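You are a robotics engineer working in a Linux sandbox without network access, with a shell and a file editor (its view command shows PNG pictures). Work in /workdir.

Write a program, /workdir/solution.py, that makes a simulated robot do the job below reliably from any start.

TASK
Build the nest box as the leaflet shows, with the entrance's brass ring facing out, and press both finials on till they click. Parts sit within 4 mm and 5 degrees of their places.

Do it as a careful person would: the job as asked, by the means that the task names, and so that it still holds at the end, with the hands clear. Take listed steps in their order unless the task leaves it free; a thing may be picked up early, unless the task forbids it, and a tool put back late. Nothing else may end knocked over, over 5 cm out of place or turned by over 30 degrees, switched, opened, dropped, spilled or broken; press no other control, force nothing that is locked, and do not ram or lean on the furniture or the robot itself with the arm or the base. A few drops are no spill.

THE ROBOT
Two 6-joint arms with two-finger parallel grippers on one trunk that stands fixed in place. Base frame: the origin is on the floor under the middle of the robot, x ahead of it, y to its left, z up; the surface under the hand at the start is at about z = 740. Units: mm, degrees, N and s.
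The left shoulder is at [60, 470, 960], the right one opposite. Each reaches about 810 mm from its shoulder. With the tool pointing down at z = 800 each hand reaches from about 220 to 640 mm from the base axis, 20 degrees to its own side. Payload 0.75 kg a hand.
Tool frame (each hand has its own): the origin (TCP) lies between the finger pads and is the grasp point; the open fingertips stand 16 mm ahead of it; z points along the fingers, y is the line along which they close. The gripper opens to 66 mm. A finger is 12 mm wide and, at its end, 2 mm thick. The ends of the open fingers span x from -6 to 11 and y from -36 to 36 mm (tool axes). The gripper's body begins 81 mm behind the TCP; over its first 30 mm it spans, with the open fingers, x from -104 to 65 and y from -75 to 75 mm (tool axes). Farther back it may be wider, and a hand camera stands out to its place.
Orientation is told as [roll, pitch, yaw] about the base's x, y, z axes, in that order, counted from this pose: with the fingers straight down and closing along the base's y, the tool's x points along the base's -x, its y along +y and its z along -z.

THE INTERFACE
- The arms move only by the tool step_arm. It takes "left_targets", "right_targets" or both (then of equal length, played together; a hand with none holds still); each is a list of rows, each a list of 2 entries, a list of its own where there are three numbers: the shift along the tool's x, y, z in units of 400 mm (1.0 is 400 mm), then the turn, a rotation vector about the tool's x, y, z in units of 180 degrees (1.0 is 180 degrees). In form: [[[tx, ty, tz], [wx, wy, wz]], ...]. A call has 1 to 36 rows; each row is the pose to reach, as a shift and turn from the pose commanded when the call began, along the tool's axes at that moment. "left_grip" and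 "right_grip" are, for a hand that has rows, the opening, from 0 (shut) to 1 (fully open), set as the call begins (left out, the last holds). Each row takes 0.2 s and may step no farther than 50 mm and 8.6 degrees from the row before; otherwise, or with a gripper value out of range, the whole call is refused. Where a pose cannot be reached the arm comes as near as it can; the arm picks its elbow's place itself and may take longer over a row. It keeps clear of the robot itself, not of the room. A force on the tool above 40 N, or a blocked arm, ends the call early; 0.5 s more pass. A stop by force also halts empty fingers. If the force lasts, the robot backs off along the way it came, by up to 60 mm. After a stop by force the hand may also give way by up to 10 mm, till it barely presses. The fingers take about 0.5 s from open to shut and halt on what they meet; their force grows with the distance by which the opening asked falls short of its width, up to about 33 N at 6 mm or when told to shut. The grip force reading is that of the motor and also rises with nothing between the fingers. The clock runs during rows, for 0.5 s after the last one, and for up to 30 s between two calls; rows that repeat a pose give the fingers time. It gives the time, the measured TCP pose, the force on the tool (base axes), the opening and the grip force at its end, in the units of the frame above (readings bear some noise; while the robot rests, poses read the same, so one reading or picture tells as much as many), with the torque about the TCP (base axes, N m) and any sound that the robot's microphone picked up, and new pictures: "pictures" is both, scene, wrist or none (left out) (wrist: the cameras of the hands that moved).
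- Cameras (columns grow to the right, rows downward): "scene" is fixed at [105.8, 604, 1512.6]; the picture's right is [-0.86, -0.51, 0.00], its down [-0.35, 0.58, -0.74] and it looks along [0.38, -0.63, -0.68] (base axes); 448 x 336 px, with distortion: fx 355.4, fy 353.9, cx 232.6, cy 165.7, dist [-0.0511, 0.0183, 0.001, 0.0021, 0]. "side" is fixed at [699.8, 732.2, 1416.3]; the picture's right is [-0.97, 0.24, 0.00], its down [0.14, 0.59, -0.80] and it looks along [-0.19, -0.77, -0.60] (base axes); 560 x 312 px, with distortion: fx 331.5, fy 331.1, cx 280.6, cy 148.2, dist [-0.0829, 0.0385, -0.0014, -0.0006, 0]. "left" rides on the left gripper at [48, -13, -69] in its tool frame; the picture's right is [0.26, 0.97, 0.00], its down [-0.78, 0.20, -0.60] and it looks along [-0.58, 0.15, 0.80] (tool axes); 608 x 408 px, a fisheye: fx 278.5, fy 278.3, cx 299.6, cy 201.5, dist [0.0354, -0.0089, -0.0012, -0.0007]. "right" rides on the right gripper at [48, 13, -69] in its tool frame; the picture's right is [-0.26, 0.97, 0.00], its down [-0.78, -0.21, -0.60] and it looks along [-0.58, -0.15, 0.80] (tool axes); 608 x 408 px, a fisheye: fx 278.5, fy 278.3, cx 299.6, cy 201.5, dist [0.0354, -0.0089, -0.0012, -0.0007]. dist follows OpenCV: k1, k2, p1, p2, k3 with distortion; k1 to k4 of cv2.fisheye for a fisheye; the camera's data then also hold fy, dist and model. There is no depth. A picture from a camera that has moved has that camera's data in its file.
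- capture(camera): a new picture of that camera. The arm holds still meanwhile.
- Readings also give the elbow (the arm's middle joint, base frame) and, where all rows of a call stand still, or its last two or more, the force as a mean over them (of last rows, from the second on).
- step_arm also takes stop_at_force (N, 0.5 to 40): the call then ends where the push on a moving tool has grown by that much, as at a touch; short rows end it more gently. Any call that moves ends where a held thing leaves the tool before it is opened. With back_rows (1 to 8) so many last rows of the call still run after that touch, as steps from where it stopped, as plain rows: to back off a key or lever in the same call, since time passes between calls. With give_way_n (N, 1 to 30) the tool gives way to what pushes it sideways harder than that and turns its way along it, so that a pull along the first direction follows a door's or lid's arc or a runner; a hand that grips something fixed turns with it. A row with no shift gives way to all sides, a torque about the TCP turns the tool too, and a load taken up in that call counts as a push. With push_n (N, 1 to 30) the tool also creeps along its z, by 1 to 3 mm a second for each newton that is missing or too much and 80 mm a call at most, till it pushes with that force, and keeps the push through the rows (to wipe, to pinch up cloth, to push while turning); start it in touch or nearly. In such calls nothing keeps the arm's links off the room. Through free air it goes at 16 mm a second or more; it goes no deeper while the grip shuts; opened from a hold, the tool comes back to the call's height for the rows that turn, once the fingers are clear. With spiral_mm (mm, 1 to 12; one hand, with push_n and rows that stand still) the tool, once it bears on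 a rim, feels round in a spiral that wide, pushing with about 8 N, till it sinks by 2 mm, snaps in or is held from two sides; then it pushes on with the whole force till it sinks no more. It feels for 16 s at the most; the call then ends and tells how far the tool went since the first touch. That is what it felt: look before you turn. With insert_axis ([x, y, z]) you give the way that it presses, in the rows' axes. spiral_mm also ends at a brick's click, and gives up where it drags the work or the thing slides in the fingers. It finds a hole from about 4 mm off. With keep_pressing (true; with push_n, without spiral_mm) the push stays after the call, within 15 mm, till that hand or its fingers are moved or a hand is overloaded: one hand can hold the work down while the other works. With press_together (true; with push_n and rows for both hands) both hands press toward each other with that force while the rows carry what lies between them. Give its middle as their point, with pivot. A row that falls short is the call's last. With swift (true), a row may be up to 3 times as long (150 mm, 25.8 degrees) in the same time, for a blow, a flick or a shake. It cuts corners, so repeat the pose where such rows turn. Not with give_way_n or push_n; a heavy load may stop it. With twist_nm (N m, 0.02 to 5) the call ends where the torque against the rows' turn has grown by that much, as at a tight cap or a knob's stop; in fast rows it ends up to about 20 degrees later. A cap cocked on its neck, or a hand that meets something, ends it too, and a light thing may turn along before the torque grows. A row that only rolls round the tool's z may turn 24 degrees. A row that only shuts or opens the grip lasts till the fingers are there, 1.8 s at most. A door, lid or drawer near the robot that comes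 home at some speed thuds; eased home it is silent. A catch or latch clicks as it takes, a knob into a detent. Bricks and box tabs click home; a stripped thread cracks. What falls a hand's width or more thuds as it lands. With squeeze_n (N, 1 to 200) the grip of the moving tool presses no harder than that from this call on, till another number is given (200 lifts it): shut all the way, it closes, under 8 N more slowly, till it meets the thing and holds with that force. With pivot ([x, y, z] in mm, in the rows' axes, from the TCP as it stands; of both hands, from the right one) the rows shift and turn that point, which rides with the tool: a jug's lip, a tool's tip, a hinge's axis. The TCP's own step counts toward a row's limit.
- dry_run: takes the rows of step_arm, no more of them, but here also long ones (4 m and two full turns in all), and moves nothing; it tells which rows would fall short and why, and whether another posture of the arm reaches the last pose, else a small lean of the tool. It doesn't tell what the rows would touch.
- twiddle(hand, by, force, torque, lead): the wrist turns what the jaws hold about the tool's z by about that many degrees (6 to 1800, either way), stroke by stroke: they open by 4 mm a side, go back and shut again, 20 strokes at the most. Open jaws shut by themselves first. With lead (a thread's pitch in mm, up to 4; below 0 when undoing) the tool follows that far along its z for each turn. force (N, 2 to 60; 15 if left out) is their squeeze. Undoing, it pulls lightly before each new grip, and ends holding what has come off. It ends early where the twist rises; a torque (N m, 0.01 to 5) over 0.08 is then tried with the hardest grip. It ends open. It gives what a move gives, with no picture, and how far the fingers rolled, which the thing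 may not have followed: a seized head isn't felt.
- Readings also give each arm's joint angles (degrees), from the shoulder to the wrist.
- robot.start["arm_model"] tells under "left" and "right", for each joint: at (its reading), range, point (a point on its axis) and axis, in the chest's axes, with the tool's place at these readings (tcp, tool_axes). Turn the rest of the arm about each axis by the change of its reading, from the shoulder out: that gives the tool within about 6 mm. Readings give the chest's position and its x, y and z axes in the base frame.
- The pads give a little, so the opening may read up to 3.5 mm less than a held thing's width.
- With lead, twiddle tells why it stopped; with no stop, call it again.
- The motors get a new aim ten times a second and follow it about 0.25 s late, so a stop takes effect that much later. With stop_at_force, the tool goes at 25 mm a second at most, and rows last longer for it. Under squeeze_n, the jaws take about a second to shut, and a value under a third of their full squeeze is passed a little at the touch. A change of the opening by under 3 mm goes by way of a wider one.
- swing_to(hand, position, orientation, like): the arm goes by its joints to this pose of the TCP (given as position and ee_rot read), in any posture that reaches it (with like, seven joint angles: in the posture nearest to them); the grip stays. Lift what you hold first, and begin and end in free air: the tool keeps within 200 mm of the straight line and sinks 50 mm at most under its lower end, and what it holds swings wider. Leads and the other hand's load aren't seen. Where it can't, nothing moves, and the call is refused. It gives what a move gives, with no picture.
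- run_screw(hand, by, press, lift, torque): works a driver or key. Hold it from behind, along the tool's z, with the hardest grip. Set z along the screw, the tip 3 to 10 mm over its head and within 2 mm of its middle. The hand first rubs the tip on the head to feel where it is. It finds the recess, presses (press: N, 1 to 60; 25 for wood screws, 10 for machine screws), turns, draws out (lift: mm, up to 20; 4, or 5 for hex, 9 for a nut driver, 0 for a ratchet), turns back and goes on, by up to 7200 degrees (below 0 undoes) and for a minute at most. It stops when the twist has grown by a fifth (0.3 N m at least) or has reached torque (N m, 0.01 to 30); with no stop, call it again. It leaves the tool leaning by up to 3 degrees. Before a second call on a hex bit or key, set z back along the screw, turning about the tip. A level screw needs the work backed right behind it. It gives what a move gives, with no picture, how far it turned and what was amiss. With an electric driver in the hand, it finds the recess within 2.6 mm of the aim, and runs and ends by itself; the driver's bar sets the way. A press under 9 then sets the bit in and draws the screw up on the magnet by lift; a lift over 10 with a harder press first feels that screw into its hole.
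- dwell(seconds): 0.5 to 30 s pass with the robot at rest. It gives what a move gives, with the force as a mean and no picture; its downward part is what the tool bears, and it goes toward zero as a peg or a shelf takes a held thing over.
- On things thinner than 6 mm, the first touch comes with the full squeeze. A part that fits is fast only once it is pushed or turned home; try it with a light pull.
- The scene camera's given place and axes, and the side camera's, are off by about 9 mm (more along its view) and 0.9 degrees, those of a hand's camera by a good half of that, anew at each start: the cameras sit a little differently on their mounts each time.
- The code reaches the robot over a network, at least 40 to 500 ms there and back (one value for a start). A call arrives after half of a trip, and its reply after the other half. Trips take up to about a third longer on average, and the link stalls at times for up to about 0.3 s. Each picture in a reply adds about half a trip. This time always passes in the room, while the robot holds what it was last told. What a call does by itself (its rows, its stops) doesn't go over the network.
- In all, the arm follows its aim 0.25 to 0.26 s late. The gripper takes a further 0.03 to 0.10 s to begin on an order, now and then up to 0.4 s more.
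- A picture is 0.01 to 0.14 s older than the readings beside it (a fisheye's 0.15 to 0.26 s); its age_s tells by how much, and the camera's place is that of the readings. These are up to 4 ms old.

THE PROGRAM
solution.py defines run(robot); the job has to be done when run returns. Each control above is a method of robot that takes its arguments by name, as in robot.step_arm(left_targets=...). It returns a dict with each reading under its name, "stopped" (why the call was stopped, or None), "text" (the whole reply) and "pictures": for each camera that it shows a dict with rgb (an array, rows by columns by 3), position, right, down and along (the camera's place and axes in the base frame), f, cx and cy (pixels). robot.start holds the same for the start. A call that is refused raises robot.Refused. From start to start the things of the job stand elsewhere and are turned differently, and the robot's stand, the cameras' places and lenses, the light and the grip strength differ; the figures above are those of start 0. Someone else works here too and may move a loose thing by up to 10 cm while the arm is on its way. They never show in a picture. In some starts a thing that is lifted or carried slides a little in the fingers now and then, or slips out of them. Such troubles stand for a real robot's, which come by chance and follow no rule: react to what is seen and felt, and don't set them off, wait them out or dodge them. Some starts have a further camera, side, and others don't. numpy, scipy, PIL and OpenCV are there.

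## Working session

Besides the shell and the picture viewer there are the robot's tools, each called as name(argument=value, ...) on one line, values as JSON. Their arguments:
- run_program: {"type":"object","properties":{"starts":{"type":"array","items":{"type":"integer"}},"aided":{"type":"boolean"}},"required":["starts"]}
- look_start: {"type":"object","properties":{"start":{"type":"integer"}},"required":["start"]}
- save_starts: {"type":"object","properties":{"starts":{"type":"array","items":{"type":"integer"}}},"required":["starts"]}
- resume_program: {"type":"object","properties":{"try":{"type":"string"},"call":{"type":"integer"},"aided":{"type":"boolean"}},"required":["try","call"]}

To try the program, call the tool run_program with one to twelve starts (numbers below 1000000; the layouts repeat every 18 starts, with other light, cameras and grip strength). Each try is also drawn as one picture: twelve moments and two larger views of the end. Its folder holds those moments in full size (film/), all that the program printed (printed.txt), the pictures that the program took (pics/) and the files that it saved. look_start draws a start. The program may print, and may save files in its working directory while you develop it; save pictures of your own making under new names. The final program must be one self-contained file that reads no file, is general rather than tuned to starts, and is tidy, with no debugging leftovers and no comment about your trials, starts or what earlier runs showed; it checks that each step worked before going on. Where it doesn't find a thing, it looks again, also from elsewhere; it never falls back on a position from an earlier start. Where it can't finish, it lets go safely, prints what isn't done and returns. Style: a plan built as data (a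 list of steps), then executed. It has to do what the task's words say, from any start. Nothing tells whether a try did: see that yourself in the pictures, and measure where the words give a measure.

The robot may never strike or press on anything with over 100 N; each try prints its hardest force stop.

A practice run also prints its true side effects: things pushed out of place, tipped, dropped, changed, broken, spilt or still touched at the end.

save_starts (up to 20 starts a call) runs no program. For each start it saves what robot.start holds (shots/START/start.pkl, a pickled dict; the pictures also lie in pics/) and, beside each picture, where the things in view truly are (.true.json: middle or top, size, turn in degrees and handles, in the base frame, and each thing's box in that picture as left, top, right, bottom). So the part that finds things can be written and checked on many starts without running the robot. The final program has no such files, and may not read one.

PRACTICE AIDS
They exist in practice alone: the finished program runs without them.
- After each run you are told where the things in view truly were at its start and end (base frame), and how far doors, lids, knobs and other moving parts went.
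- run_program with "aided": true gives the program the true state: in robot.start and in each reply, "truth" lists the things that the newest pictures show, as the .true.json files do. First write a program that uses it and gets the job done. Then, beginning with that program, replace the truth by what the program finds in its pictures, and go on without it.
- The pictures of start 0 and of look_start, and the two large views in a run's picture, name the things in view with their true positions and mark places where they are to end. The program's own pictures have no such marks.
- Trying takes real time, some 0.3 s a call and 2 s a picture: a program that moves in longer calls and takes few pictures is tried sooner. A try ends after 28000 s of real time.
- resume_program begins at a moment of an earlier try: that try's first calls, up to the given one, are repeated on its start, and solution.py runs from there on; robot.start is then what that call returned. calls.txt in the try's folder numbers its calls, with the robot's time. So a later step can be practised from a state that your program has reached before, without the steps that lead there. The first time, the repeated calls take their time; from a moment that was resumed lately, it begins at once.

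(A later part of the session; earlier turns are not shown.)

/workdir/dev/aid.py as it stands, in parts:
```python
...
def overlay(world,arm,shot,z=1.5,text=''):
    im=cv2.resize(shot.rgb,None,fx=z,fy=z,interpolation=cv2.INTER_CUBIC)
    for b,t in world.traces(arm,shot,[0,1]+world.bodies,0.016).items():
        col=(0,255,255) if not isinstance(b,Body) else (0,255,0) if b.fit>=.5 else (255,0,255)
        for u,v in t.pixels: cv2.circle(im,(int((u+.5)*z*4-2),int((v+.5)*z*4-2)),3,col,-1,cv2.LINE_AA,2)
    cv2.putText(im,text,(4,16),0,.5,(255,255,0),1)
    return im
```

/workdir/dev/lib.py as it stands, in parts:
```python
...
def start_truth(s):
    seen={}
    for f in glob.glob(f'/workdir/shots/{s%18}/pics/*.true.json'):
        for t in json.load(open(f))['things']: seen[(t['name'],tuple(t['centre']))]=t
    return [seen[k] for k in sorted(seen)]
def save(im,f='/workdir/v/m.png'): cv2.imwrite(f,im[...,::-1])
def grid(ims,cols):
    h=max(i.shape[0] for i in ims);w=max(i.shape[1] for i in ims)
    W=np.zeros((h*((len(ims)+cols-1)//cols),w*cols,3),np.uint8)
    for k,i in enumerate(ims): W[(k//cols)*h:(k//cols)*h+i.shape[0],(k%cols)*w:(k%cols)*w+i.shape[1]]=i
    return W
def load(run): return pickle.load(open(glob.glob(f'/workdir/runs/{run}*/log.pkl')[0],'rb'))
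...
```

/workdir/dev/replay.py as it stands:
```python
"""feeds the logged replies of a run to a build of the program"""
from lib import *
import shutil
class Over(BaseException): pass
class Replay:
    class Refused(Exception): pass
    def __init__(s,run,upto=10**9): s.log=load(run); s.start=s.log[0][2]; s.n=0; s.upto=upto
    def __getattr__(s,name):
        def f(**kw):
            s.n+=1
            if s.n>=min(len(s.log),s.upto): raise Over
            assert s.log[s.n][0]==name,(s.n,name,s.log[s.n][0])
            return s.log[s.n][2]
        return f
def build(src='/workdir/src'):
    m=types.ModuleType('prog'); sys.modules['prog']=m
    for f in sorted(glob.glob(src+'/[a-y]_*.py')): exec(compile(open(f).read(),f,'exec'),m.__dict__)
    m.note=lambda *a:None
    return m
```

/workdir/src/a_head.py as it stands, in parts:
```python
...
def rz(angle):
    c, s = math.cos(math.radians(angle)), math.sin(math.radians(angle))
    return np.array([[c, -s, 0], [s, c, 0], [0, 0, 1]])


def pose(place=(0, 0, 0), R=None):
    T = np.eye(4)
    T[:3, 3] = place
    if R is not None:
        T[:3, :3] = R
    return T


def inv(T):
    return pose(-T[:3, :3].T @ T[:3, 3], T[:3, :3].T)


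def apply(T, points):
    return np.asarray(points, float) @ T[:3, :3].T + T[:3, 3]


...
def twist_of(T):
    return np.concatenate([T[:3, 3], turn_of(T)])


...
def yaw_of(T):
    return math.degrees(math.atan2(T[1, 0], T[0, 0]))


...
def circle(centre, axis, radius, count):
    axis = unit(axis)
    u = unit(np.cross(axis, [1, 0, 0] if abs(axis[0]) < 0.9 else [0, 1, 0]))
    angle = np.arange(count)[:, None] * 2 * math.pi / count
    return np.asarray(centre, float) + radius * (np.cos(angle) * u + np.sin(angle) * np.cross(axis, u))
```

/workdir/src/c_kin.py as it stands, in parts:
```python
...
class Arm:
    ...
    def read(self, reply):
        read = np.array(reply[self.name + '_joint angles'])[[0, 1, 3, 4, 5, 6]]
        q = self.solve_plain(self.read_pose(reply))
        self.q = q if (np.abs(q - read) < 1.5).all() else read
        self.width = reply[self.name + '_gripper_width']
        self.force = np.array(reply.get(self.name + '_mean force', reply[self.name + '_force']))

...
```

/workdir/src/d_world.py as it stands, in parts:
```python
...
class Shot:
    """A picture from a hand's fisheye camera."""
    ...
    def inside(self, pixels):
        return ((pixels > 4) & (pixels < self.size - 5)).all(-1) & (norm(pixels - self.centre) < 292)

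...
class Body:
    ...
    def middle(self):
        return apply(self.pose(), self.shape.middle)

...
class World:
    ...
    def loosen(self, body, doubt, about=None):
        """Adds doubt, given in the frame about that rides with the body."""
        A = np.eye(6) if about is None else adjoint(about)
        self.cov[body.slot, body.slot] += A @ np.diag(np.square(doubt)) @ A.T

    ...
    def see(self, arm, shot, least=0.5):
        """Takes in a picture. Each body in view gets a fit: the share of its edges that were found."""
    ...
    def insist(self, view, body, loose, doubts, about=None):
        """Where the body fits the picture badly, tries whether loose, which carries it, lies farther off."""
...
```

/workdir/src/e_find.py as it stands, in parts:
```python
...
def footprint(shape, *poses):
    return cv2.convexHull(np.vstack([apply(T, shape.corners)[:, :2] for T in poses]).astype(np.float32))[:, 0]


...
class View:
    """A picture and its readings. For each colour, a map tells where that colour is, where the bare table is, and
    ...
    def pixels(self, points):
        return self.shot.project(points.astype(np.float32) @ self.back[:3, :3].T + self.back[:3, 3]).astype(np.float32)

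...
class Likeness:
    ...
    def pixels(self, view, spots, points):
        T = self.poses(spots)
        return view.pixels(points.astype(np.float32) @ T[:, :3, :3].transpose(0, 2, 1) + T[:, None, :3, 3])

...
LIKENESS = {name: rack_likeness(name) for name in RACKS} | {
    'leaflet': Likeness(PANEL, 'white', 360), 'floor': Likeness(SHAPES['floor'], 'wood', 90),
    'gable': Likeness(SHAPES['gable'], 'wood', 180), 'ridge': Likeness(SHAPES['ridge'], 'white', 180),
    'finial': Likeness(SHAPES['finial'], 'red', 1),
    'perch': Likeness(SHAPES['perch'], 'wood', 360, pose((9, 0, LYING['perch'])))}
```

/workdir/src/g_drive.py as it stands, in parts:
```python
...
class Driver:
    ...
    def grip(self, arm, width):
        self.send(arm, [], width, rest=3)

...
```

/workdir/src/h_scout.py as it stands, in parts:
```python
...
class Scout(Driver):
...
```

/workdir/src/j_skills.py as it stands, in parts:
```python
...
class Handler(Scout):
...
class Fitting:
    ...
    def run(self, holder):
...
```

View /workdir/v/m.png

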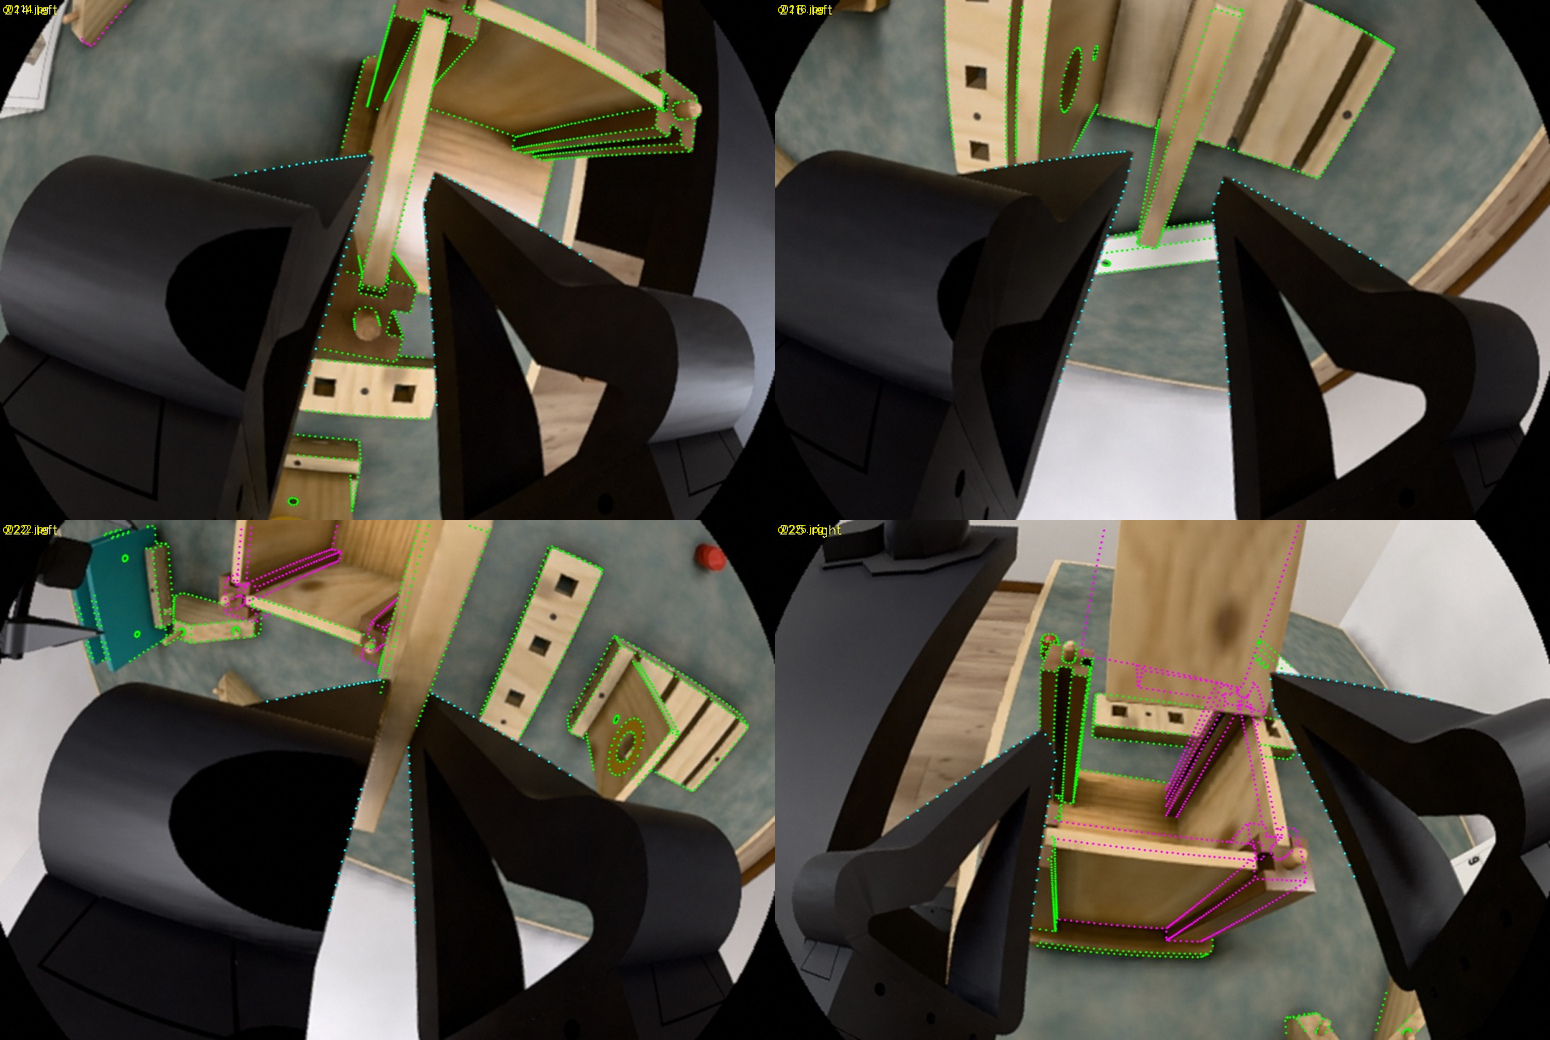

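```bash
cd /workdir/dev; python - <<'E'
from lib import *
L=load('018_start50')
for n in range(211,232):
    nm,kw,r=L[n]
    t=r.get('truth')
    s=''
    if t is not None:
        t=t['things'] if isinstance(t,dict) else t
        s=[(x['name'][:10],np.round(x['centre']).tolist(),round(x['yaw'],1)) for x in t if 'floor' in x['name'] or 'wall' in x['name']]
    print(n,nm,r.get('time'),{k:len(v) for k,v in kw.items() if 'targets' in k},r.get('left_position'),r.get('left_ee_rot'),r.get('left_force'),s if nm=='capture' else '')
E
```

```text
211 capture None {} None None None [('mortised f', [372.0, 48.0, 749.0], -5.0), ('entrance w', [460.0, 305.0, 817.0], 0.0), ('plain wall', [460.0, 355.0, 817.0], 0.0), ('plain wall', [429.0, 43.0, 828.0], 85.0), ('plain wall', [367.0, -8.0, 827.0], 175.0)]
212 step_arm 552.6 {'left_targets': 3} [431.6, 49.2, 886.1] [0.9, 27.4, 88.3] [-0.6, 1.9, -0.3] 
213 step_arm 554.5 {'left_targets': 6} [433.4, 63.9, 932.3] [0.9, 27.3, 88.0] [-0.1, -1.2, -8.8] 
214 capture None {} None None None [('mortised f', [372.0, 48.0, 749.0], -5.0), ('entrance w', [460.0, 305.0, 817.0], 0.0), ('plain wall', [460.0, 355.0, 817.0], 0.0), ('plain wall', [429.0, 43.0, 827.0], 85.0), ('plain wall', [367.0, -8.0, 827.0], 175.0)]
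215 step_arm 561.7 {'left_targets': 26} [453.9, 353.1, 928.6] [-3.4, -12.9, 3.1] [14.0, -5.4, -1.3] 
216 capture None {} None None None [('mortised f', [372.0, 48.0, 749.0], -5.0), ('entrance w', [460.0, 305.0, 817.0], 0.0), ('plain wall', [460.0, 355.0, 817.0], 0.0), ('plain wall', [429.0, 43.0, 827.0], 85.0), ('plain wall', [367.0, -8.0, 827.0], 175.0)]
217 step_arm 564.3 {'left_targets': 2} [456.0, 354.7, 902.9] [-2.7, -12.5, 3.4] [1.2, -0.6, 6.6] 
218 step_arm 566.4 {'left_targets': 7} [460.6, 354.8, 876.7] [-2.1, -12.6, 2.8] [2.1, -0.8, 6.8] 
219 step_arm 567.8 {'left_targets': 3} [460.8, 355.0, 876.4] [-2.1, -12.6, 2.8] [1.5, -1.5, 8.0] 
220 step_arm 569.7 {'left_targets': 6} [460.5, 354.2, 916.9] [-2.2, -12.5, 3.1] [-0.1, -0.7, -10.1] 
221 step_arm 574.3 {'left_targets': 18} [380.2, 136.1, 1042.2] [-17.6, -11.3, 1.3] [-5.4, 10.7, -0.1] 
222 capture None {} None None None [('mortised f', [372.0, 48.0, 749.0], -5.0), ('entrance w', [460.0, 305.0, 817.0], 0.0), ('plain wall', [379.0, 118.0, 965.0], -4.0), ('plain wall', [429.0, 43.0, 828.0], 85.0), ('plain wall', [367.0, -7.0, 828.0], 175.0)]
223 step_arm 578.5 {'left_targets': 6} [381.9, 131.5, 1034.5] [-22.8, -13.8, 1.4] [7.2, -3.8, 15.3] 
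224 step_arm 580.6 {'right_targets': 5} [381.5, 131.5, 1033.6] [-22.8, -13.8, 1.3] [5.1, -2.5, 13.1] 
225 capture None {} None None None [('mortised f', [372.0, 48.0, 749.0], -5.0), ('entrance w', [460.0, 305.0, 817.0], 0.0), ('plain wall', [387.0, 106.0, 961.0], -4.0), ('plain wall', [431.0, 40.0, 829.0], 85.0), ('plain wall', [367.0, -10.0, 828.0], 175.0)]
226 step_arm 583.9 {'left_targets': 6} [381.5, 135.1, 1031.9] [-22.5, -13.9, 1.4] [3.5, -4.2, 18.4] 
227 step_arm 585.7 {'left_targets': 6} [382.6, 136.4, 1031.0] [-22.6, -14.2, 2.1] [4.0, -3.2, 18.5] 
228 step_arm 587.6 {'left_targets': 6} [381.6, 135.5, 1030.1] [-22.3, -13.9, 1.7] [2.8, -4.3, 18.9] 
229 step_arm 589.5 {'left_targets': 6} [382.5, 136.3, 1029.3] [-22.3, -14.0, 2.0] [4.0, -3.0, 19.3] 
230 step_arm 593.8 {'left_targets': 18} [376.8, 106.9, 1004.0] [-4.1, -13.0, -3.4] [-11.6, 13.5, -1.7] 
231 capture None {} None None None [('mortised f', [377.0, 48.0, 767.0], -5.0), ('entrance w', [460.0, 305.0, 817.0], 0.0), ('plain wall', [417.0, 103.0, 945.0], -5.0), ('plain wall', [454.0, 39.0, 830.0], 84.0), ('plain wall', [390.0, -11.0, 843.0], 175.0)]
```

```bash
cd /workdir; cat src/f_paths.py
```

```text
# ---------------------------------------------------------------- free paths

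BEAM = Shape().box((-200, -650, 700), (175, 650, 830), edges=False).finish(40)


def gap_between(a, A, b, B, within):
    if norm(apply(A, a.middle) - apply(B, b.middle)) > a.radius + b.radius + within:
        return within
    T = inv(B) @ A
    corners = apply(T, a.corners)
    if (corners.min(0) > b.high + within).any() or (corners.max(0) < b.low - within).any():
        return within
    return min(b.gap(apply(T, a.skin), within), a.gap(apply(inv(T), b.skin), within))


class Room:
    """What one arm has to keep clear of. others lists the other arm's postures; load is what rides with the tool."""

    def __init__(self, world, arm, ignore=(), others=None, planned=()):
        self.arm = arm
        bodies = [body for body in world.bodies if body not in ignore]
        self.things = [(body.shape, body.pose(), 0.0) for body in bodies if body.carrier() is not arm]
        self.things += [(BEAM, np.eye(4), 10.0), *planned]
        self.load = [(body.shape, inv(arm.tool()) @ body.pose()) for body in bodies if body.carrier() is arm]
        other = world.other(arm)
        for q in [other.q] if others is None else others:
            self.things += [(shape, T, 20.0) for shape, T in other.bulk(q, other.width)]
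            if others and other.held:
                self.things.append((other.held.shape, other.tool(q) @ other.held.local, 20.0))
        self.middles = np.array([apply(T, shape.middle) for shape, T, _ in self.things])
        self.radii = np.array([shape.radius + extra for shape, _, extra in self.things])

    def gap(self, movers, within=30.0, enough=-1e9):
        for shape, T in movers:
            within = min(within, (shape.corners @ T[2, :3]).min() + T[2, 3] - TABLE)
            for i in np.nonzero(norm(self.middles - apply(T, shape.middle)) < self.radii + shape.radius + within)[0]:
                thing, place, extra = self.things[i]
                within = min(within, gap_between(shape, T, thing, place, max(0.0, within + extra)) - extra)
                if within < enough:
                    return within
        return within

    def gap_at(self, q, width, within=30.0, enough=-1e9):
        T = self.arm.tool(q)
        movers = [(shape, T @ local) for shape, local in self.load] + self.arm.bulk(q, width)
        return self.gap(movers, within, enough)

    def passable(self, a, b, width, ends):
        """Whether the straight way in joint space is free; less room is asked for near the tight ends."""
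        length, gone = max(1.0, travel_length(b - a)), 0.0
        while gone < length:
            q = a + (b - a) * gone / length
            needed = min([18.0] + [gap - 3 + 0.12 * travel_length(q - end) for end, gap in ends])
            gap = self.gap_at(q, width, 60.0, needed)
            if gap < needed:
                return False
            gone += max(8.0, gap - needed + 8)
        return True

    def route(self, start, goal, width):
        """Joint angles to pass through on a free way to goal."""
        arm, random = self.arm, np.random.default_rng(0)
        ends = [(q, self.gap_at(q, width)) for q in (start, goal)]
        trees = [[[start]], [[goal]]]
        if self.passable(start, goal, width, ends):
            return [goal]
        for attempt in range(260):
            mine, theirs = trees[attempt % 2], trees[1 - attempt % 2]
            branch = mine[0 if attempt < 8 else random.integers(len(mine))]
            if attempt < 8:
                q = arm.solve(shifted(arm.tool(branch[-1]), UP * (50 + 45 * (attempt // 2))))
            else:
                q = branch[-1] + random.uniform(0, 0.7) * (theirs[0][0] - branch[-1]) * random.integers(2)
                q = np.clip(q + random.normal([0, -12, 0, 0, 0, 0], [8, 12, 12, 12, 15, 12]), LOWEST, HIGHEST)
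            if q is None or not self.passable(branch[-1], q, width, ends):
                continue
            mine.append(branch + [q])
            for other in sorted(theirs, key=lambda way: travel_length(np.diff([q] + way[::-1], axis=0)).sum())[:3]:
                if self.passable(q, other[-1], width, ends):
                    way = mine[-1] + other[::-1]
                    return (way[::-1] if attempt % 2 else way)[1:]
        note('  no way', *ends[0], *ends[1], len(trees[0]), len(trees[1]))
        raise Trouble('no free way for the %s arm' % arm.name)


def travel_length(change):
    """About how far the hand's outermost point goes with this change of the joints."""
    return norm(change * LEVER) * 1.2


def vantage(world, arm, points, distance, cost, shun=(), others=None):
    """Joint angles from which the arm's camera sees the points well. cost rates the direction of view."""
    points = np.atleast_2d(points)
    centre, eye = points.mean(0), arm.mount()[:3, 3]
    straight = math.degrees(math.atan2(*(centre - arm.shoulder)[1::-1]))
    ray = unit([-0.36, 0.1 * -arm.side, 1.0])
    options = []
    for heading, tilt, roll in itertools.product(range(-80, 81, 20), range(-15, 76, 15), (0, 150, -150, 75, -75)):
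        R = aim((0, 0, 0), straight + heading, tilt, roll)[:3, :3]
        if all(R @ ray @ old < 0.94 for old in shun):
            far = np.array([1.0, 1.3, 1.7, 2.3])
            tools = np.array([pose(centre - R @ (eye + ray * distance * k), R) for k in far])
            prices = 30 * (far - 1) + arm.strain(tools) + cost(R @ ray)
            options += [(price + travel_length(q - arm.q) / 60, q)
                        for price, q in zip(prices, arm.solve_all(tools)) if price < math.inf]
    room, best = Room(world, arm, others=others), (math.inf, None)
    for price, q in sorted(options, key=lambda option: option[0])[:400]:
        if price > best[0]:
            break
        if room.gap_at(q, OPEN, 25.0, 24.0) > 24:
            hidden = world.hidden(arm, points, arm.camera(q))
            best = min(best, (price + 120 * hidden.mean(), q), key=lambda option: option[0])
    return best[1]
```

```bash
cd /workdir/dev; cat > t15.py <<'E'
from replay import *
import copy
m=build('/workdir/bak/src18'); R=Replay('018_start50',232)
hl=m.Handler.hold_look
def h2(d,arm,slip=1.0):
    if R.n==221: pickle.dump(d.world,open('/tmp/w221.pkl','wb')); raise Over
    return hl(d,arm,slip)
m.Handler.hold_look=h2
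try: m.run(R)
except Over: print('over',R.n)
E
time python t15.py
```

```text
over 221
real	2m12.445s
user	2m2.736s
sys	0m1.675s
```

```bash
cd /workdir/dev; cat > t16.py <<'E'
from replay import *
m=build('/workdir/bak/src18'); L=load('018_start50')
exec(open('aid.py').read(),m.__dict__)
w=pickle.load(open('/tmp/w221.pkl','rb')); arm=w.arms[0]; part=arm.held
print('est centre',m.apply(part.pose(),[0,0,69]),'truth',[x for x in L[222][2]['truth'] if 'plain' in x['name']][0])
shot=m.Shot(L[222][2]['pictures']['left'])
pad=m.inv(part.local)@m.pose(m.PAD)
ims=[]
def show(t):
    print(t,[(b.kind,round(b.fit,2),b.seen) for b in w.bodies if b.seen>20],m.twist_of(part.local@arm.grip.T),m.apply(part.pose(),[0,0,69]),arm.error[21:27]); ims.append(m.overlay(w,arm,shot,1.3,t))
show('prior')
w.loosen(part,m.SLIP,pad); w.see(arm,shot); show('see')
v=m.View(arm,shot,None)
for k in ([3,1,3,2,3,2],[6,2,6,3,7,3]):
    w.insist(v,part,part,[m.SLIP*k],pad); show(str(k))
save(grid(ims,2))
E
python t16.py
```

```text
est centre [376.45 122.38 983.59] truth {'name': 'plain wall', 'centre': [379.0, 118.0, 965.0], 'size': [95.0, 8.0, 139.0], 'yaw': -4.0, 'tilt': 14, 'foot_top_z': [895.0, 1035.0]}
prior [('post rack', np.float64(1.0), 97), ('wall rack', np.float64(0.96), 113), ('wall', np.float64(0.72), 178), ('entrance', np.float64(1.0), 134), ('ridge', np.float64(0.84), 84)] [-0.04  0.   -0.79  0.   -0.11  0.  ] [376.45 122.38 983.59] [ 0.01 -0.    0.04  0.   -0.01  0.  ]
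see [('post rack', np.float64(0.95), 136), ('post', np.float64(0.07), 45), ('post', np.float64(0.31), 160), ('wall rack', np.float64(0.99), 150), ('wall', np.float64(0.3), 34), ('wall', np.float64(0.9), 64), ('wall', np.float64(0.68), 108), ('entrance', np.float64(0.96), 153), ('roof rack', np.float64(0.82), 42), ('roof', np.float64(0.76), 27), ('roof', np.float64(1.0), 74), ('gable', np.float64(0.9), 108)] [ 0.95 -2.75  3.07 -3.02 -0.66 -0.53] [376.77 121.6  979.59] [-0.03  0.15  0.16 -0.    0.05 -0.01]
[3, 1, 3, 2, 3, 2] [('post rack', np.float64(0.95), 136), ('post', np.float64(0.15), 48), ('post', np.float64(0.28), 160), ('wall rack', np.float64(0.98), 150), ('wall', np.float64(0.34), 34), ('wall', np.float64(0.91), 62), ('wall', np.float64(0.88), 110), ('entrance', np.float64(0.95), 153), ('roof rack', np.float64(0.82), 42), ('roof', np.float64(0.76), 27), ('roof', np.float64(1.0), 74), ('gable', np.float64(0.9), 108)] [ 1.74 -4.05 -1.86 -3.42  2.82 -0.91] [371.46 122.3  984.47] [-0.06  0.22  0.17  0.01  0.06 -0.01]
[6, 2, 6, 3, 7, 3] [('post rack', np.float64(0.95), 136), ('post', np.float64(0.15), 48), ('post', np.float64(0.28), 160), ('wall rack', np.float64(0.98), 150), ('wall', np.float64(0.34), 34), ('wall', np.float64(0.91), 62), ('wall', np.float64(0.88), 110), ('entrance', np.float64(0.95), 153), ('roof rack', np.float64(0.82), 42), ('roof', np.float64(0.76), 27), ('roof', np.float64(1.0), 74), ('gable', np.float64(0.9), 108)] [ 1.74 -4.05 -1.86 -3.42  2.82 -0.91] [371.46 122.3  984.47] [-0.06  0.22  0.17  0.01  0.06 -0.01]
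```

View /workdir/v/m.png

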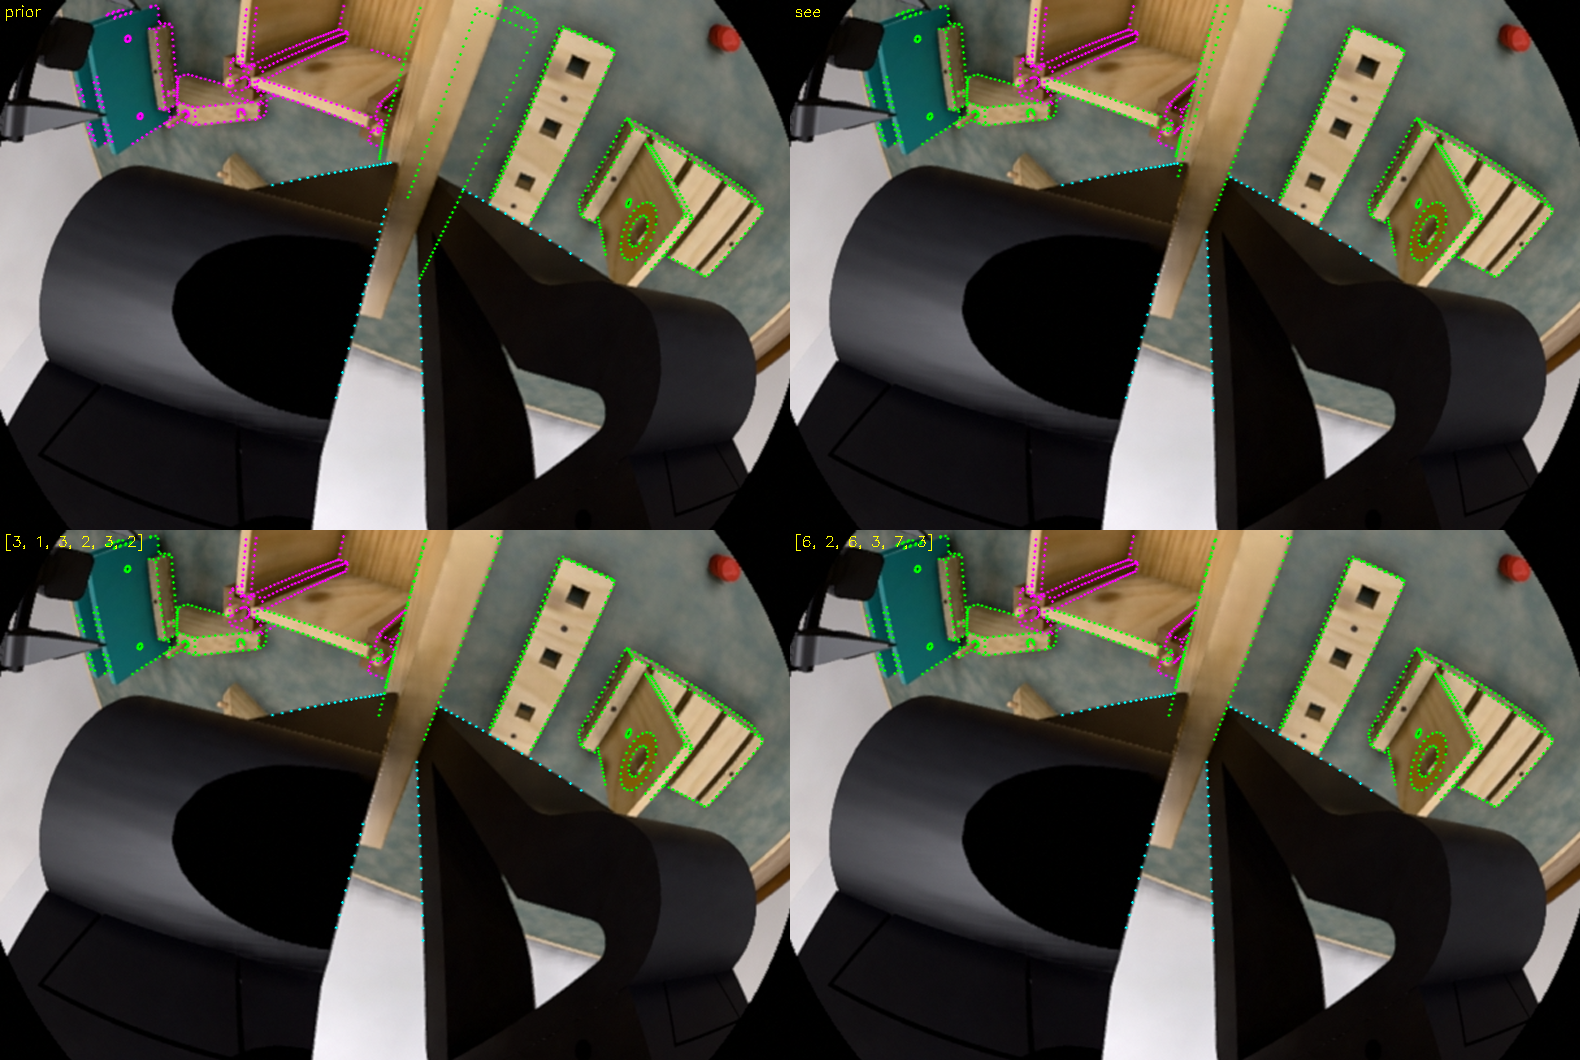

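```bash
cd /workdir/runs; for d in 01[5678]_*; do echo -n "$d: "; grep -E "  held | FIT | MOVE | PASS " $d/notes.txt | tr -d '[]' | awk '$2=="FIT"||$2=="MOVE"{k=$3} $2=="PASS"{k="pass"} $2=="held"{n++; if($3<0.6||($4)^2+($6)^2>16||($5)^2>2||$8^2>20||$7^2>6)printf "\n    %s %s",k,$0} END{print " n="n}'; done | cut -c1-120 | head -120
```

```text
015_start0:  n=
015_start15:  n=
015_start2:  n=
015_start3:  n=
016_start18:  n=
016_start19:  n=
016_start20:  n=
016_start21:  n=
016_start22:  n=
016_start23:  n=
016_start25:  n=
016_start26:  n=
016_start28:  n=
016_start30:  n=
016_start31:  n=
016_start34:  n=
017_start36:  n=60
017_start38:  n=21
017_start46:  n=23
017_start49:  n=3
018_start39: 
    wall 219   held 0.95 -6.8 -0.  -4.9  0.3  1.5 -0.1 7.0
    wall 225   held 0.97 -6.8 -0.1 -4.9 -0.5  2.3 -0.8 7.0
    wall 269   held 0.69 -6.6 -0.  -3.5  0.1  1.8 -0.4 6.9
    wall 275   held 0.81 -5.9 -0.5 -4.7 -0.7  0.4 -0.2 6.9
    ridge 461   held 0.57  1.6  0.1 -1.5  0.3 -0.2 -0.3 44.3
    ridge 468   held 0.51  0.1  0.2 -1.6  0.5  6.6 -0.3 45.0
    ridge 470   held 0.56  0.2  0.2 -1.5  0.4  6.5 -0.3 44.5
    ridge 476   held 0.66 -0.9  0.1 -1.4  0.3 11.7 -0.1 44.5
    ridge 478   held 0.72 -0.9  0.1 -1.4  0.3 11.7 -0.2 44.5
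    ridge 486   held 0.62 -1.   0.2 -1.3  0.5 11.7 -0.3 44.5 n=32
018_start40: 
    pass 411   held 0.59 -1.3  0.1  0.7 -0.3  0.4 -0.1 44.6
    pass 418   held 0.62 -0.   0.   0.7 -0.5 -6.7 -0.1 44.6
    pass 425   held 0.65  0.3  0.   0.7 -0.6 -9.  -0.6 44.6 n=28
018_start41: 
    perch 327   held 0.74 -0.7 -0.2 -3.1  0.3  4.9 -0.3 11.8
    perch 339   held 0.79 -0.3 -0.6 -4.2  0.7  3.2  0.7 11.8
    gable 378   held 0.9  1.5  0.  -0.6  0.1 -6.9  0.2 23.1 n=33
018_start43: 
    entrance 268   held 0.87  1.7  0.2  4.1 -1.   0.9  0.1 7.4 n=29
018_start45:  n=
018_start49:  n=27
018_start50: 
    post 106   held 0.89 -0.8 -0.1 12.3  0.4  0.4  0.4 27.1
    wall 222   held 0.88  1.7 -4.  -1.9 -3.4  2.8 -0.9 6.8
    wall 231   held 0.21  1.7 -4.1 -1.9 -3.4  2.8 -0.9 6.7
    wall 237   held 0.13  1.7 -4.1 -1.9 -3.4  2.8 -0.9 7.0
    wall 239   held 0.11  1.7 -4.1 -1.9 -3.4  2.8 -0.9 7.0
    wall 245   held 0.42  1.7 -4.1 -1.9 -3.4  2.8 -0.9 7.0
    wall 253   held 0.13  1.7 -4.1 -1.9 -3.4  2.8 -0.9 7.0 n=17
018_start56: 
    pass 349   held 0.97 -1.7 -0.6  2.5  4.  -0.1  0.2 9.6 n=25
```

```bash
cd /workdir; cat src/b_shape.py; cat dev/c7.py; cat runs/018_start45/notes.txt | cut -c1-200 | head -30
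```

```text
# ---------------------------------------------------------------- shapes

class Shape:
    """Convex solids, which hide and collide, with the sharp edges and turned profiles that a camera sees."""

    def __init__(self):
        self.hulls, self.lines, self.turned = [], [], []

    def solid(self, corners):
        self.hulls.append(np.asarray(corners, float))
        return self

    def path(self, points, closed=True):
        points = np.asarray(points, float)
        self.lines += list(zip(points, np.roll(points, -1, 0)))[:None if closed else -1]
        return self

    def prism(self, outline, low, high, axes=(0, 1, 2), solid=True, edges=True, upright=None):
        ends = np.zeros((2, len(outline), 3))
        ends[:, :, list(axes[:2])] = outline
        ends[:, :, axes[2]] = [[low], [high]]
        if solid:
            self.solid(np.vstack(ends))
        if edges:
            self.path(ends[0]).path(ends[1])
            self.lines += [(ends[0, i], ends[1, i]) for i in upright or range(len(outline))]
        return self

    def box(self, low, high, **how):
        outline = [(low[0], low[1]), (high[0], low[1]), (high[0], high[1]), (low[0], high[1])]
        return self.prism(outline, low[2], high[2], **how)

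    def ring(self, centre, axis, radius, count=12):
        return self.path(circle(centre, axis, radius / math.cos(math.pi / count / 1.2), count))

    def lathe(self, origin, axis, profile, rims=()):
        origin, axis = np.asarray(origin, float), unit(axis)
        for (r0, h0), (r1, h1) in zip(profile, profile[1:]):
            if h1 != h0:
                self.turned.append((origin + axis * h0, origin + axis * h1, r0, r1))
                self.solid(np.vstack([circle(origin + axis * h, axis, r, 8) for r, h in ((r0, h0), (r1, h1))]))
        for i in rims:
            self.ring(origin + axis * profile[i][1], axis, profile[i][0])
        return self

    def finish(self, spacing=9.0):
        planes, skin = [], []
        for corners in self.hulls:
            hull = ConvexHull(corners)
            planes.append(hull.equations[np.unique(hull.equations.round(4), axis=0, return_index=True)[1]])
            for i, j in zip(*np.nonzero(hull.neighbors > np.arange(len(hull.neighbors))[:, None])):
                if hull.equations[i, :3] @ hull.equations[hull.neighbors[i, j], :3] < 0.99:
                    a, b = corners[np.delete(hull.simplices[i], j)]
                    skin.append(np.linspace(a, b, 2 + int(norm(b - a) / spacing)))
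        skin = np.vstack(skin)
        self.skin = skin[np.unique((skin / 3).round(), axis=0, return_index=True)[1]]
        self.planes = np.vstack(planes)
        self.first = np.cumsum([0] + [len(p) for p in planes])[:-1]
        self.corners = np.vstack(self.hulls)
        self.low, self.high = self.corners.min(0), self.corners.max(0)
        self.middle, self.radius = (self.low + self.high) / 2, norm(self.high - self.low) / 2
        self.lines = np.array(self.lines).reshape(-1, 2, 3)
        return self

    def edges(self, eye):
        """The sharp edges, and the outlines of the turned pieces as seen from eye."""
        lines = [self.lines]
        for a, b, r0, r1 in self.turned:
            axis = unit(b - a)
            up = (eye - a) @ axis
            out = eye - a - up * axis
            cos = (r0 + (r1 - r0) / norm(b - a) * up) / (norm(out) + 1e-9)
            for sign in (-1, 1):
                n = unit(out) * cos + sign * np.cross(axis, unit(out)) * math.sqrt(max(0.0, 1 - cos * cos))
                lines.append([[a + r0 * n, b + r1 * n]] if abs(cos) < 0.98 else [[a, a]])
        return np.vstack(lines)

    def outline(self, eye, step):
        """Points on the edges, step radians apart, with their tangents and the number of their edge."""
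        lines = self.edges(eye)
        span = lines[:, 1] - lines[:, 0]
        length = norm(span)
        count = np.maximum(1, np.round(length / (step * norm(lines.mean(1) - eye)))).astype(int) * (length > 0.1)
        edge = np.repeat(np.arange(len(lines)), count)
        part = (np.arange(len(edge)) - (np.cumsum(count) - count)[edge] + 0.5) / count[edge]
        return lines[edge, 0] + span[edge] * part[:, None], unit(span[edge]), edge

    def hides(self, eye, points, margin=-0.25):
        """Which of the points lie behind this shape."""
        ray = points - eye
        ray[np.abs(ray) < 1e-9] = 1e-9
        a, b = (self.low - 1 - abs(margin) - eye) / ray, (self.high + 1 + abs(margin) - eye) / ray
        near = np.minimum(a, b).max(1).clip(0) < np.maximum(a, b).min(1).clip(None, 1)
        if near.any():
            rate = ray[near] @ self.planes[:, :3].T
            rate[np.abs(rate) < 1e-9] = 1e-9
            t = (margin - self.planes[:, :3] @ eye - self.planes[:, 3]) / rate
            enter = np.maximum.reduceat(np.where(rate < 0, t, 0.0), self.first, axis=1)
            leave = np.minimum.reduceat(np.where(rate > 0, t, 1.0), self.first, axis=1)
            near[near] = (enter.clip(0) < leave.clip(None, 1)).any(1)
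        return near

    def gap(self, points, within=30.0):
        """About how far the nearest of the points lies outside this shape, up to within."""
        outside = np.maximum(self.low - points, points - self.high).max(1)
        near = outside < within
        if not near.any():
            return within
        heights = np.maximum.reduceat(points[near] @ self.planes[:, :3].T + self.planes[:, 3], self.first, axis=1)
        return min(within, np.maximum(heights.min(1), outside[near]).min())


def cut_corners(half_x, low, high, cut):
    return [(cut - half_x, low), (half_x - cut, low), (half_x, low + cut), (half_x, high - cut),
            (half_x - cut, high), (cut - half_x, high), (-half_x, high - cut), (-half_x, low + cut)]


PITCH = 56.0
CORNERS = [(PITCH, PITCH), (-PITCH, PITCH), (-PITCH, -PITCH), (PITCH, -PITCH)]


def floor_shape():
    shape = Shape().prism(cut_corners(80, -80, 80, 4), 0, 18)
    for x, y in CORNERS:
        shape.path([(x + u, y + v, 18) for u, v in ((8, 8), (8, -8), (-8, -8), (-8, 8))])
    return shape


def post_shape():
    """The origin is at the shoulder; the grooves face +x and +y."""
    w, d = 4.3, 8.0
    outline = [(-14, -14), (14, -14), (14, -w), (d, -w), (d, w), (14, w),
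               (14, 14), (w, 14), (w, d), (-w, d), (-w, 14), (-14, 14)]
    shape = Shape().prism(outline, 0, 140, solid=False, upright=[0, 1, 2, 5, 6, 7, 10, 11])
    for high in ((d, d), (14, -w), (-w, 14)):
        shape.box((-14, -14, 0), (*high, 140), edges=False)
    shape.box((w, w, 0), (14, 14, 140), edges=False).box((-7.7, -7.7, -16), (7.7, 7.7, 0), edges=False)
    for x, y in itertools.product((-7.7, 7.7), repeat=2):
        shape.path([(x, y, 0), (x, y, -14)], False)
    return shape.lathe((0, 0, 140), UP, [(3.9, 0), (3.9, 9.5), (2.2, 12)], rims=[0])


def wall_shape(entrance):
    """The brass ring is on the -y face."""
    shape = Shape().prism(cut_corners(47.5, 0, 139, 1.5), -4, 4, axes=(0, 2, 1), upright=[1, 2, 3, 4, 5, 6, 7, 0])
    if entrance:
        shape.ring((0, -4.3, 102), (0, 1, 0), 25.3, 24)
        for y in (-4, 4):
            shape.ring((0, y, 102), (0, 1, 0), 13.5, 16).ring((0, y, 60), (0, 1, 0), 3.9)
    return shape


def gable_shape():
    shape = Shape().prism([(-70, 0), (70, 0), (70, 16), (15, 71), (-15, 71), (-70, 16)], -12, 12, axes=(0, 2, 1))
    shape.lathe((0, 0, 71), UP, [(3.85, 0), (3.85, 29), (2.6, 32)], rims=[0])
    for side in (1, -1):
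        shape.lathe((side * 53.9, 0, 32.1), (side, 0, 1), [(3.8, 0), (3.8, 12), (2, 15)], rims=[0])
    return shape


ROOF_HOLE = 55.0


def roof_shape():
    shape = Shape().box((-88, -5, 0), (88, 5, 110))
    for x, y in itertools.product((-PITCH, PITCH), (-5, 5)):
        shape.ring((x, y, ROOF_HOLE), (0, 1, 0), 4)
    return shape


def ridge_shape():
    outline = [(-13.5, 0), (13.5, 0), (23, 9.2), (23, 12.8), (14, 22), (-14, 22), (-23, 12.8), (-23, 9.2)]
    shape = Shape().prism(outline, -88, 88, axes=(1, 2, 0))
    return shape.ring((-PITCH, 0, 22), UP, 3.9).ring((PITCH, 0, 22), UP, 3.9)


def finger_shape(side):
    """A finger whose tip lies at y = 0."""
    def mirrored(points):
        return np.array(points, float) * [1, side, 1]
    tip = [(8, 0.2, 15.5), (-2, 0.2, 15.5), (8, 1.9, 15.5), (-2, 1.9, 15.5)]
    shape = Shape().solid(mirrored(tip + [(-27.1, 7.1, -55), (19.2, 6, -40), (19.2, 25.8, -40), (-24, 20, -55),
                                          (15, 7, -55), (15, 27, -55)]))
    shape.solid(mirrored(np.vstack([circle((19.9, y, -49.4), (0, 1, 0), 8, 8) for y in (6, 27)])))
    shape.solid(mirrored(list(itertools.product((-20, 22), (8, 30), (-82, -55)))))
    return shape.path(mirrored([(-19.6, 5.0, -34), tip[1], tip[0]]), False).path(
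        mirrored([tip[2], (16.7, 20.4, -27.5)]), False)


def palm_shape():
    shape = Shape().box((-32, -62, -135), (32, 62, -81), edges=False)
    shape.box((-104, -30, -140), (-30, 30, -81), edges=False).box((30, -32, -105), (65, 32, -72), edges=False)
    return shape.box((-35, -35, -235), (35, 35, -135), edges=False)


SHAPES = {name: shape.finish() for name, shape in {
    'floor': floor_shape(), 'post': post_shape(), 'wall': wall_shape(False), 'entrance': wall_shape(True),
    'gable': gable_shape(), 'roof': roof_shape(), 'ridge': ridge_shape(),
    'finial': Shape().lathe((0, 0, 0), UP, [(10.6, 0), (10.6, 11.5), (6, 13.7), (11.7, 20.7), (9.9, 27.9), (0.5, 33)],
                            rims=[0, 1, 3, 4]),
    'perch': Shape().lathe((0, 0, 0), (-1, 0, 0), [(2.4, -16), (3.6, -14), (3.6, 0), (6.6, 0), (6.6, 30), (4.5, 34)],
                           rims=[0, 3, 5]),
    'post rack': Shape().box((-125, -25, 0), (125, 25, 20)),
    'wall rack': Shape().box((-55, -96, 0), (55, 96, 28)),
    'roof rack': Shape().box((-60, -47, 0), (60, 47, 28)),
    'leaflet': Shape().prism([(-80, 0), (120, 0), (80, 270), (72, 270)], -220, 220, axes=(0, 2, 1), edges=False),
    'finger+': finger_shape(1), 'finger-': finger_shape(-1), 'palm': palm_shape(),
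    'link': Shape().box((-28, -28, -20), (28, 28, 310), edges=False),
}.items()}


from c1 import *
import lib
np.set_printoptions(precision=0)
lib._m.note=lambda *a:print(*a)
TR=pickle.load(open('truths.pkl','rb'))
for k in map(int,sys.argv[1:]):
    d=None; V=[]; t0=time.time()
    for name,r in views(f'/workdir/runs/016_start{k}'):
        if d is None: d=Scout(types.SimpleNamespace(start=r)); w=d.world
        V.append(View(w.arms[name=='right'],Shot(r['pictures'][name]),r))
    d.reply=r; d.further_views=lambda v:iter(()); d.observe=lambda *a,**k:None
    try: d.identify(V)
    except Trouble as e: print(e)
    tr=truth_scene(TR[k%18]); off=(d.floor.pose()-tr[[t[0] for t in tr].index('floor')][1])[:3,3]; bad=[]
    for kind,T in [t for t in tr if w.of_kind(t[0])]:
        b=min(w.of_kind(kind),key=lambda b:norm((b.pose()-T)[:3,3])); e=(b.pose()-T)[:3,3]-off; p={'post':360,'perch':360,'entrance':360,'finial':1,'floor':90}.get(kind,180)
        dy=(yaw_of(b.pose())-yaw_of(T)+p/2)%p-p/2
        if norm(e)>3.5 or abs(dy)>4.5: bad.append((kind,e,round(dy)))
    print(k,off,bad,[b.middle()[:2] for b in w.of_kind('finial')],round(time.time()-t0))
    d.world.arms[0].held=None; pickle.dump([(b.kind,b.pose()) for b in w.bodies]+[('table',w.table)],open(f'/workdir/dev/found{k%18}.pkl','wb'))
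19 votes [-107.8    0.  -102.3 -210.2] [-103.9  -67.1    0.   -36.8] [ -73.6 -126.1  -52.5    0. ] [-118.2    0.  -126.8 -245. ] [44.  -3.5] [-16.2 -15.8] [-11.   -5.8] [-3.7  0. ]
47 TROUBLE could not find: gable
47 Traceback (most recent call last):
  File "solution.py", line 2395, in run
    try: plain_run(TAPPED)
         ~~~~~~~~~^^^^^^^^
  File "solution.py", line 2326, in run
    carry_out(builder, *step)
    ~~~~~~~~~^^^^^^^^^^^^^^^^
  File "solution.py", line 2315, in carry_out
    return skill(builder, *arguments)
  File "solution.py", line 1417, in survey
    views = [View(arm, Shot(self.reply['pictures'][arm.name]), self.reply) for arm in world.arms]
                            ~~~~~~~~~~~~~~~~~~~~~~^^^^^^^^^^
KeyError: 'left'

47 KEPT last time 242.8
```

```bash
cd /workdir/dev; cat > t17.py <<'E'
from replay import *
m=build('/workdir/bak/src18'); R=Replay('018_start45',48)
hunt=m.Scout.hunt
def h2(d,kind,views):
    taken = [m.footprint(body.shape, body.pose()) for body in d.world.bodies if body.middle()[2] > 0]
    T,s,marks=m.LIKENESS[kind].hunt(views,d.world.table,taken)
    print(R.n,kind,len(views),None if T is None else (T[:2,3].round(),round(m.yaw_of(T))),round(float(s),2),marks)
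    if kind=='gable' and len(views)>=20: pickle.dump((d.world,views),open('/tmp/v45.pkl','wb')); raise Over
    return T if marks[0]+2*marks[1]>(0.6 if kind=='leaflet' else 1.15) else None
m.Scout.hunt=h2
try: m.run(R)
except Over: print('over',R.n)
print([(t['name'],t['centre'],t['yaw']) for t in start_truth(45) if 'gable' in t['name'] or 'roof' in t['name']])
E
time python t17.py
```

```text
19 leaflet 10 (array([ 817., -172.]), 143) 4.94 [0.82 0.05 0.85]
19 post rack 10 (array([531., 116.]), 179) 11.74 [0.96 0.51 0.47]
19 wall rack 10 (array([516., 281.]), 0) 8.32 [0.97 0.52 0.6 ]
19 roof rack 10 (array([ 548., -407.]), 0) 7.19 [0.88 0.52 0.56]
19 ridge 10 (array([ 446., -242.]), 85) 15.66 [0.94 0.63 1.  ]
19 gable 10 (array([ 551., -230.]), 74) 10.6 [1.   0.47 1.  ]
19 gable 10 (array([365., 584.]), 160) 1.48 [0.78 0.03 0.  ]
19 finial 10 (array([ 358., -210.]), -11) 16.85 [1.   0.76 0.97]
19 finial 10 (array([ 395., -125.]), -3) 13.53 [1.   0.77 1.  ]
19 perch 10 (array([408.,  20.]), 18) 7.22 [0.99 0.51 1.  ]
21 gable 11 (array([365., 584.]), 160) 1.48 [0.78 0.03 0.  ]
24 gable 12 (array([585., 570.]), 162) 1.48 [0.26 0.01 0.5 ]
27 gable 13 (array([ 564., -227.]), 79) 2.42 [0.05 0.12 0.61]
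31 gable 14 (array([ 565., -226.]), 81) 2.48 [0.06 0.12 0.59]
33 gable 15 (array([ 565., -226.]), 81) 2.77 [0.06 0.12 0.59]
35 gable 16 (array([ 565., -226.]), 81) 2.77 [0.06 0.12 0.59]
38 gable 17 (array([ 565., -226.]), 81) 2.77 [0.06 0.12 0.59]
41 gable 18 (array([ 556., -225.]), 67) 2.83 [0.   0.04 0.75]
44 gable 19 (array([ 556., -225.]), 67) 2.83 [0.   0.04 0.75]
47 gable 20 None 0.0 [0. 0. 0.]
over 47
[('pine gable', [543.0, -232.0, 791.0], -107.0), ('pine gable', [644.0, -247.0, 791.0], -106.0), ('teal roof board', [540.0, -435.0, 803.0], -3.0), ('teal roof board', [540.0, -385.0, 803.0], -3.0)]
real	1m29.021s
user	1m23.580s
sys	0m1.598s
```

```bash
cd /workdir/dev; cat > t18.py <<'E'
from replay import *
m=build('/workdir/bak/src18')
w,V=pickle.load(open('/tmp/v45.pkl','rb'))
print(w.table)
T=m.pose((651,-245,740),m.rz(74)); ims=[]
for i,v in enumerate(V):
    p=v.pixels(m.apply(T,m.LIKENESS['gable'].inner)); 
    if v.shot.inside(p).mean()>.5 and i<12:
        im=(v.shot.rgb*(0.45+0.55*v.open[...,None])).astype(np.uint8)
        for u,vv in p: cv2.circle(im,(int(u),int(vv)),1,(255,0,255),-1)
        q=v.pixels(np.pad(w.table,((0,0),(0,1)),constant_values=740)); 
        for u,vv in q: cv2.circle(im,(int(u),int(vv)),3,(255,255,0),-1)
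        cv2.putText(im,str(i),(4,16),0,.5,(255,255,0),1); ims.append(im)
save(grid(ims[:6],3))
E
python t18.py
```

```text
[[ 876.  582.]
 [ 312.  582.]
 [ 312. -138.]
 [ 318. -600.]
 [ 600. -600.]
 [ 708. -498.]
 [ 732. -474.]
 [ 756. -426.]
 [ 876.   78.]]
```

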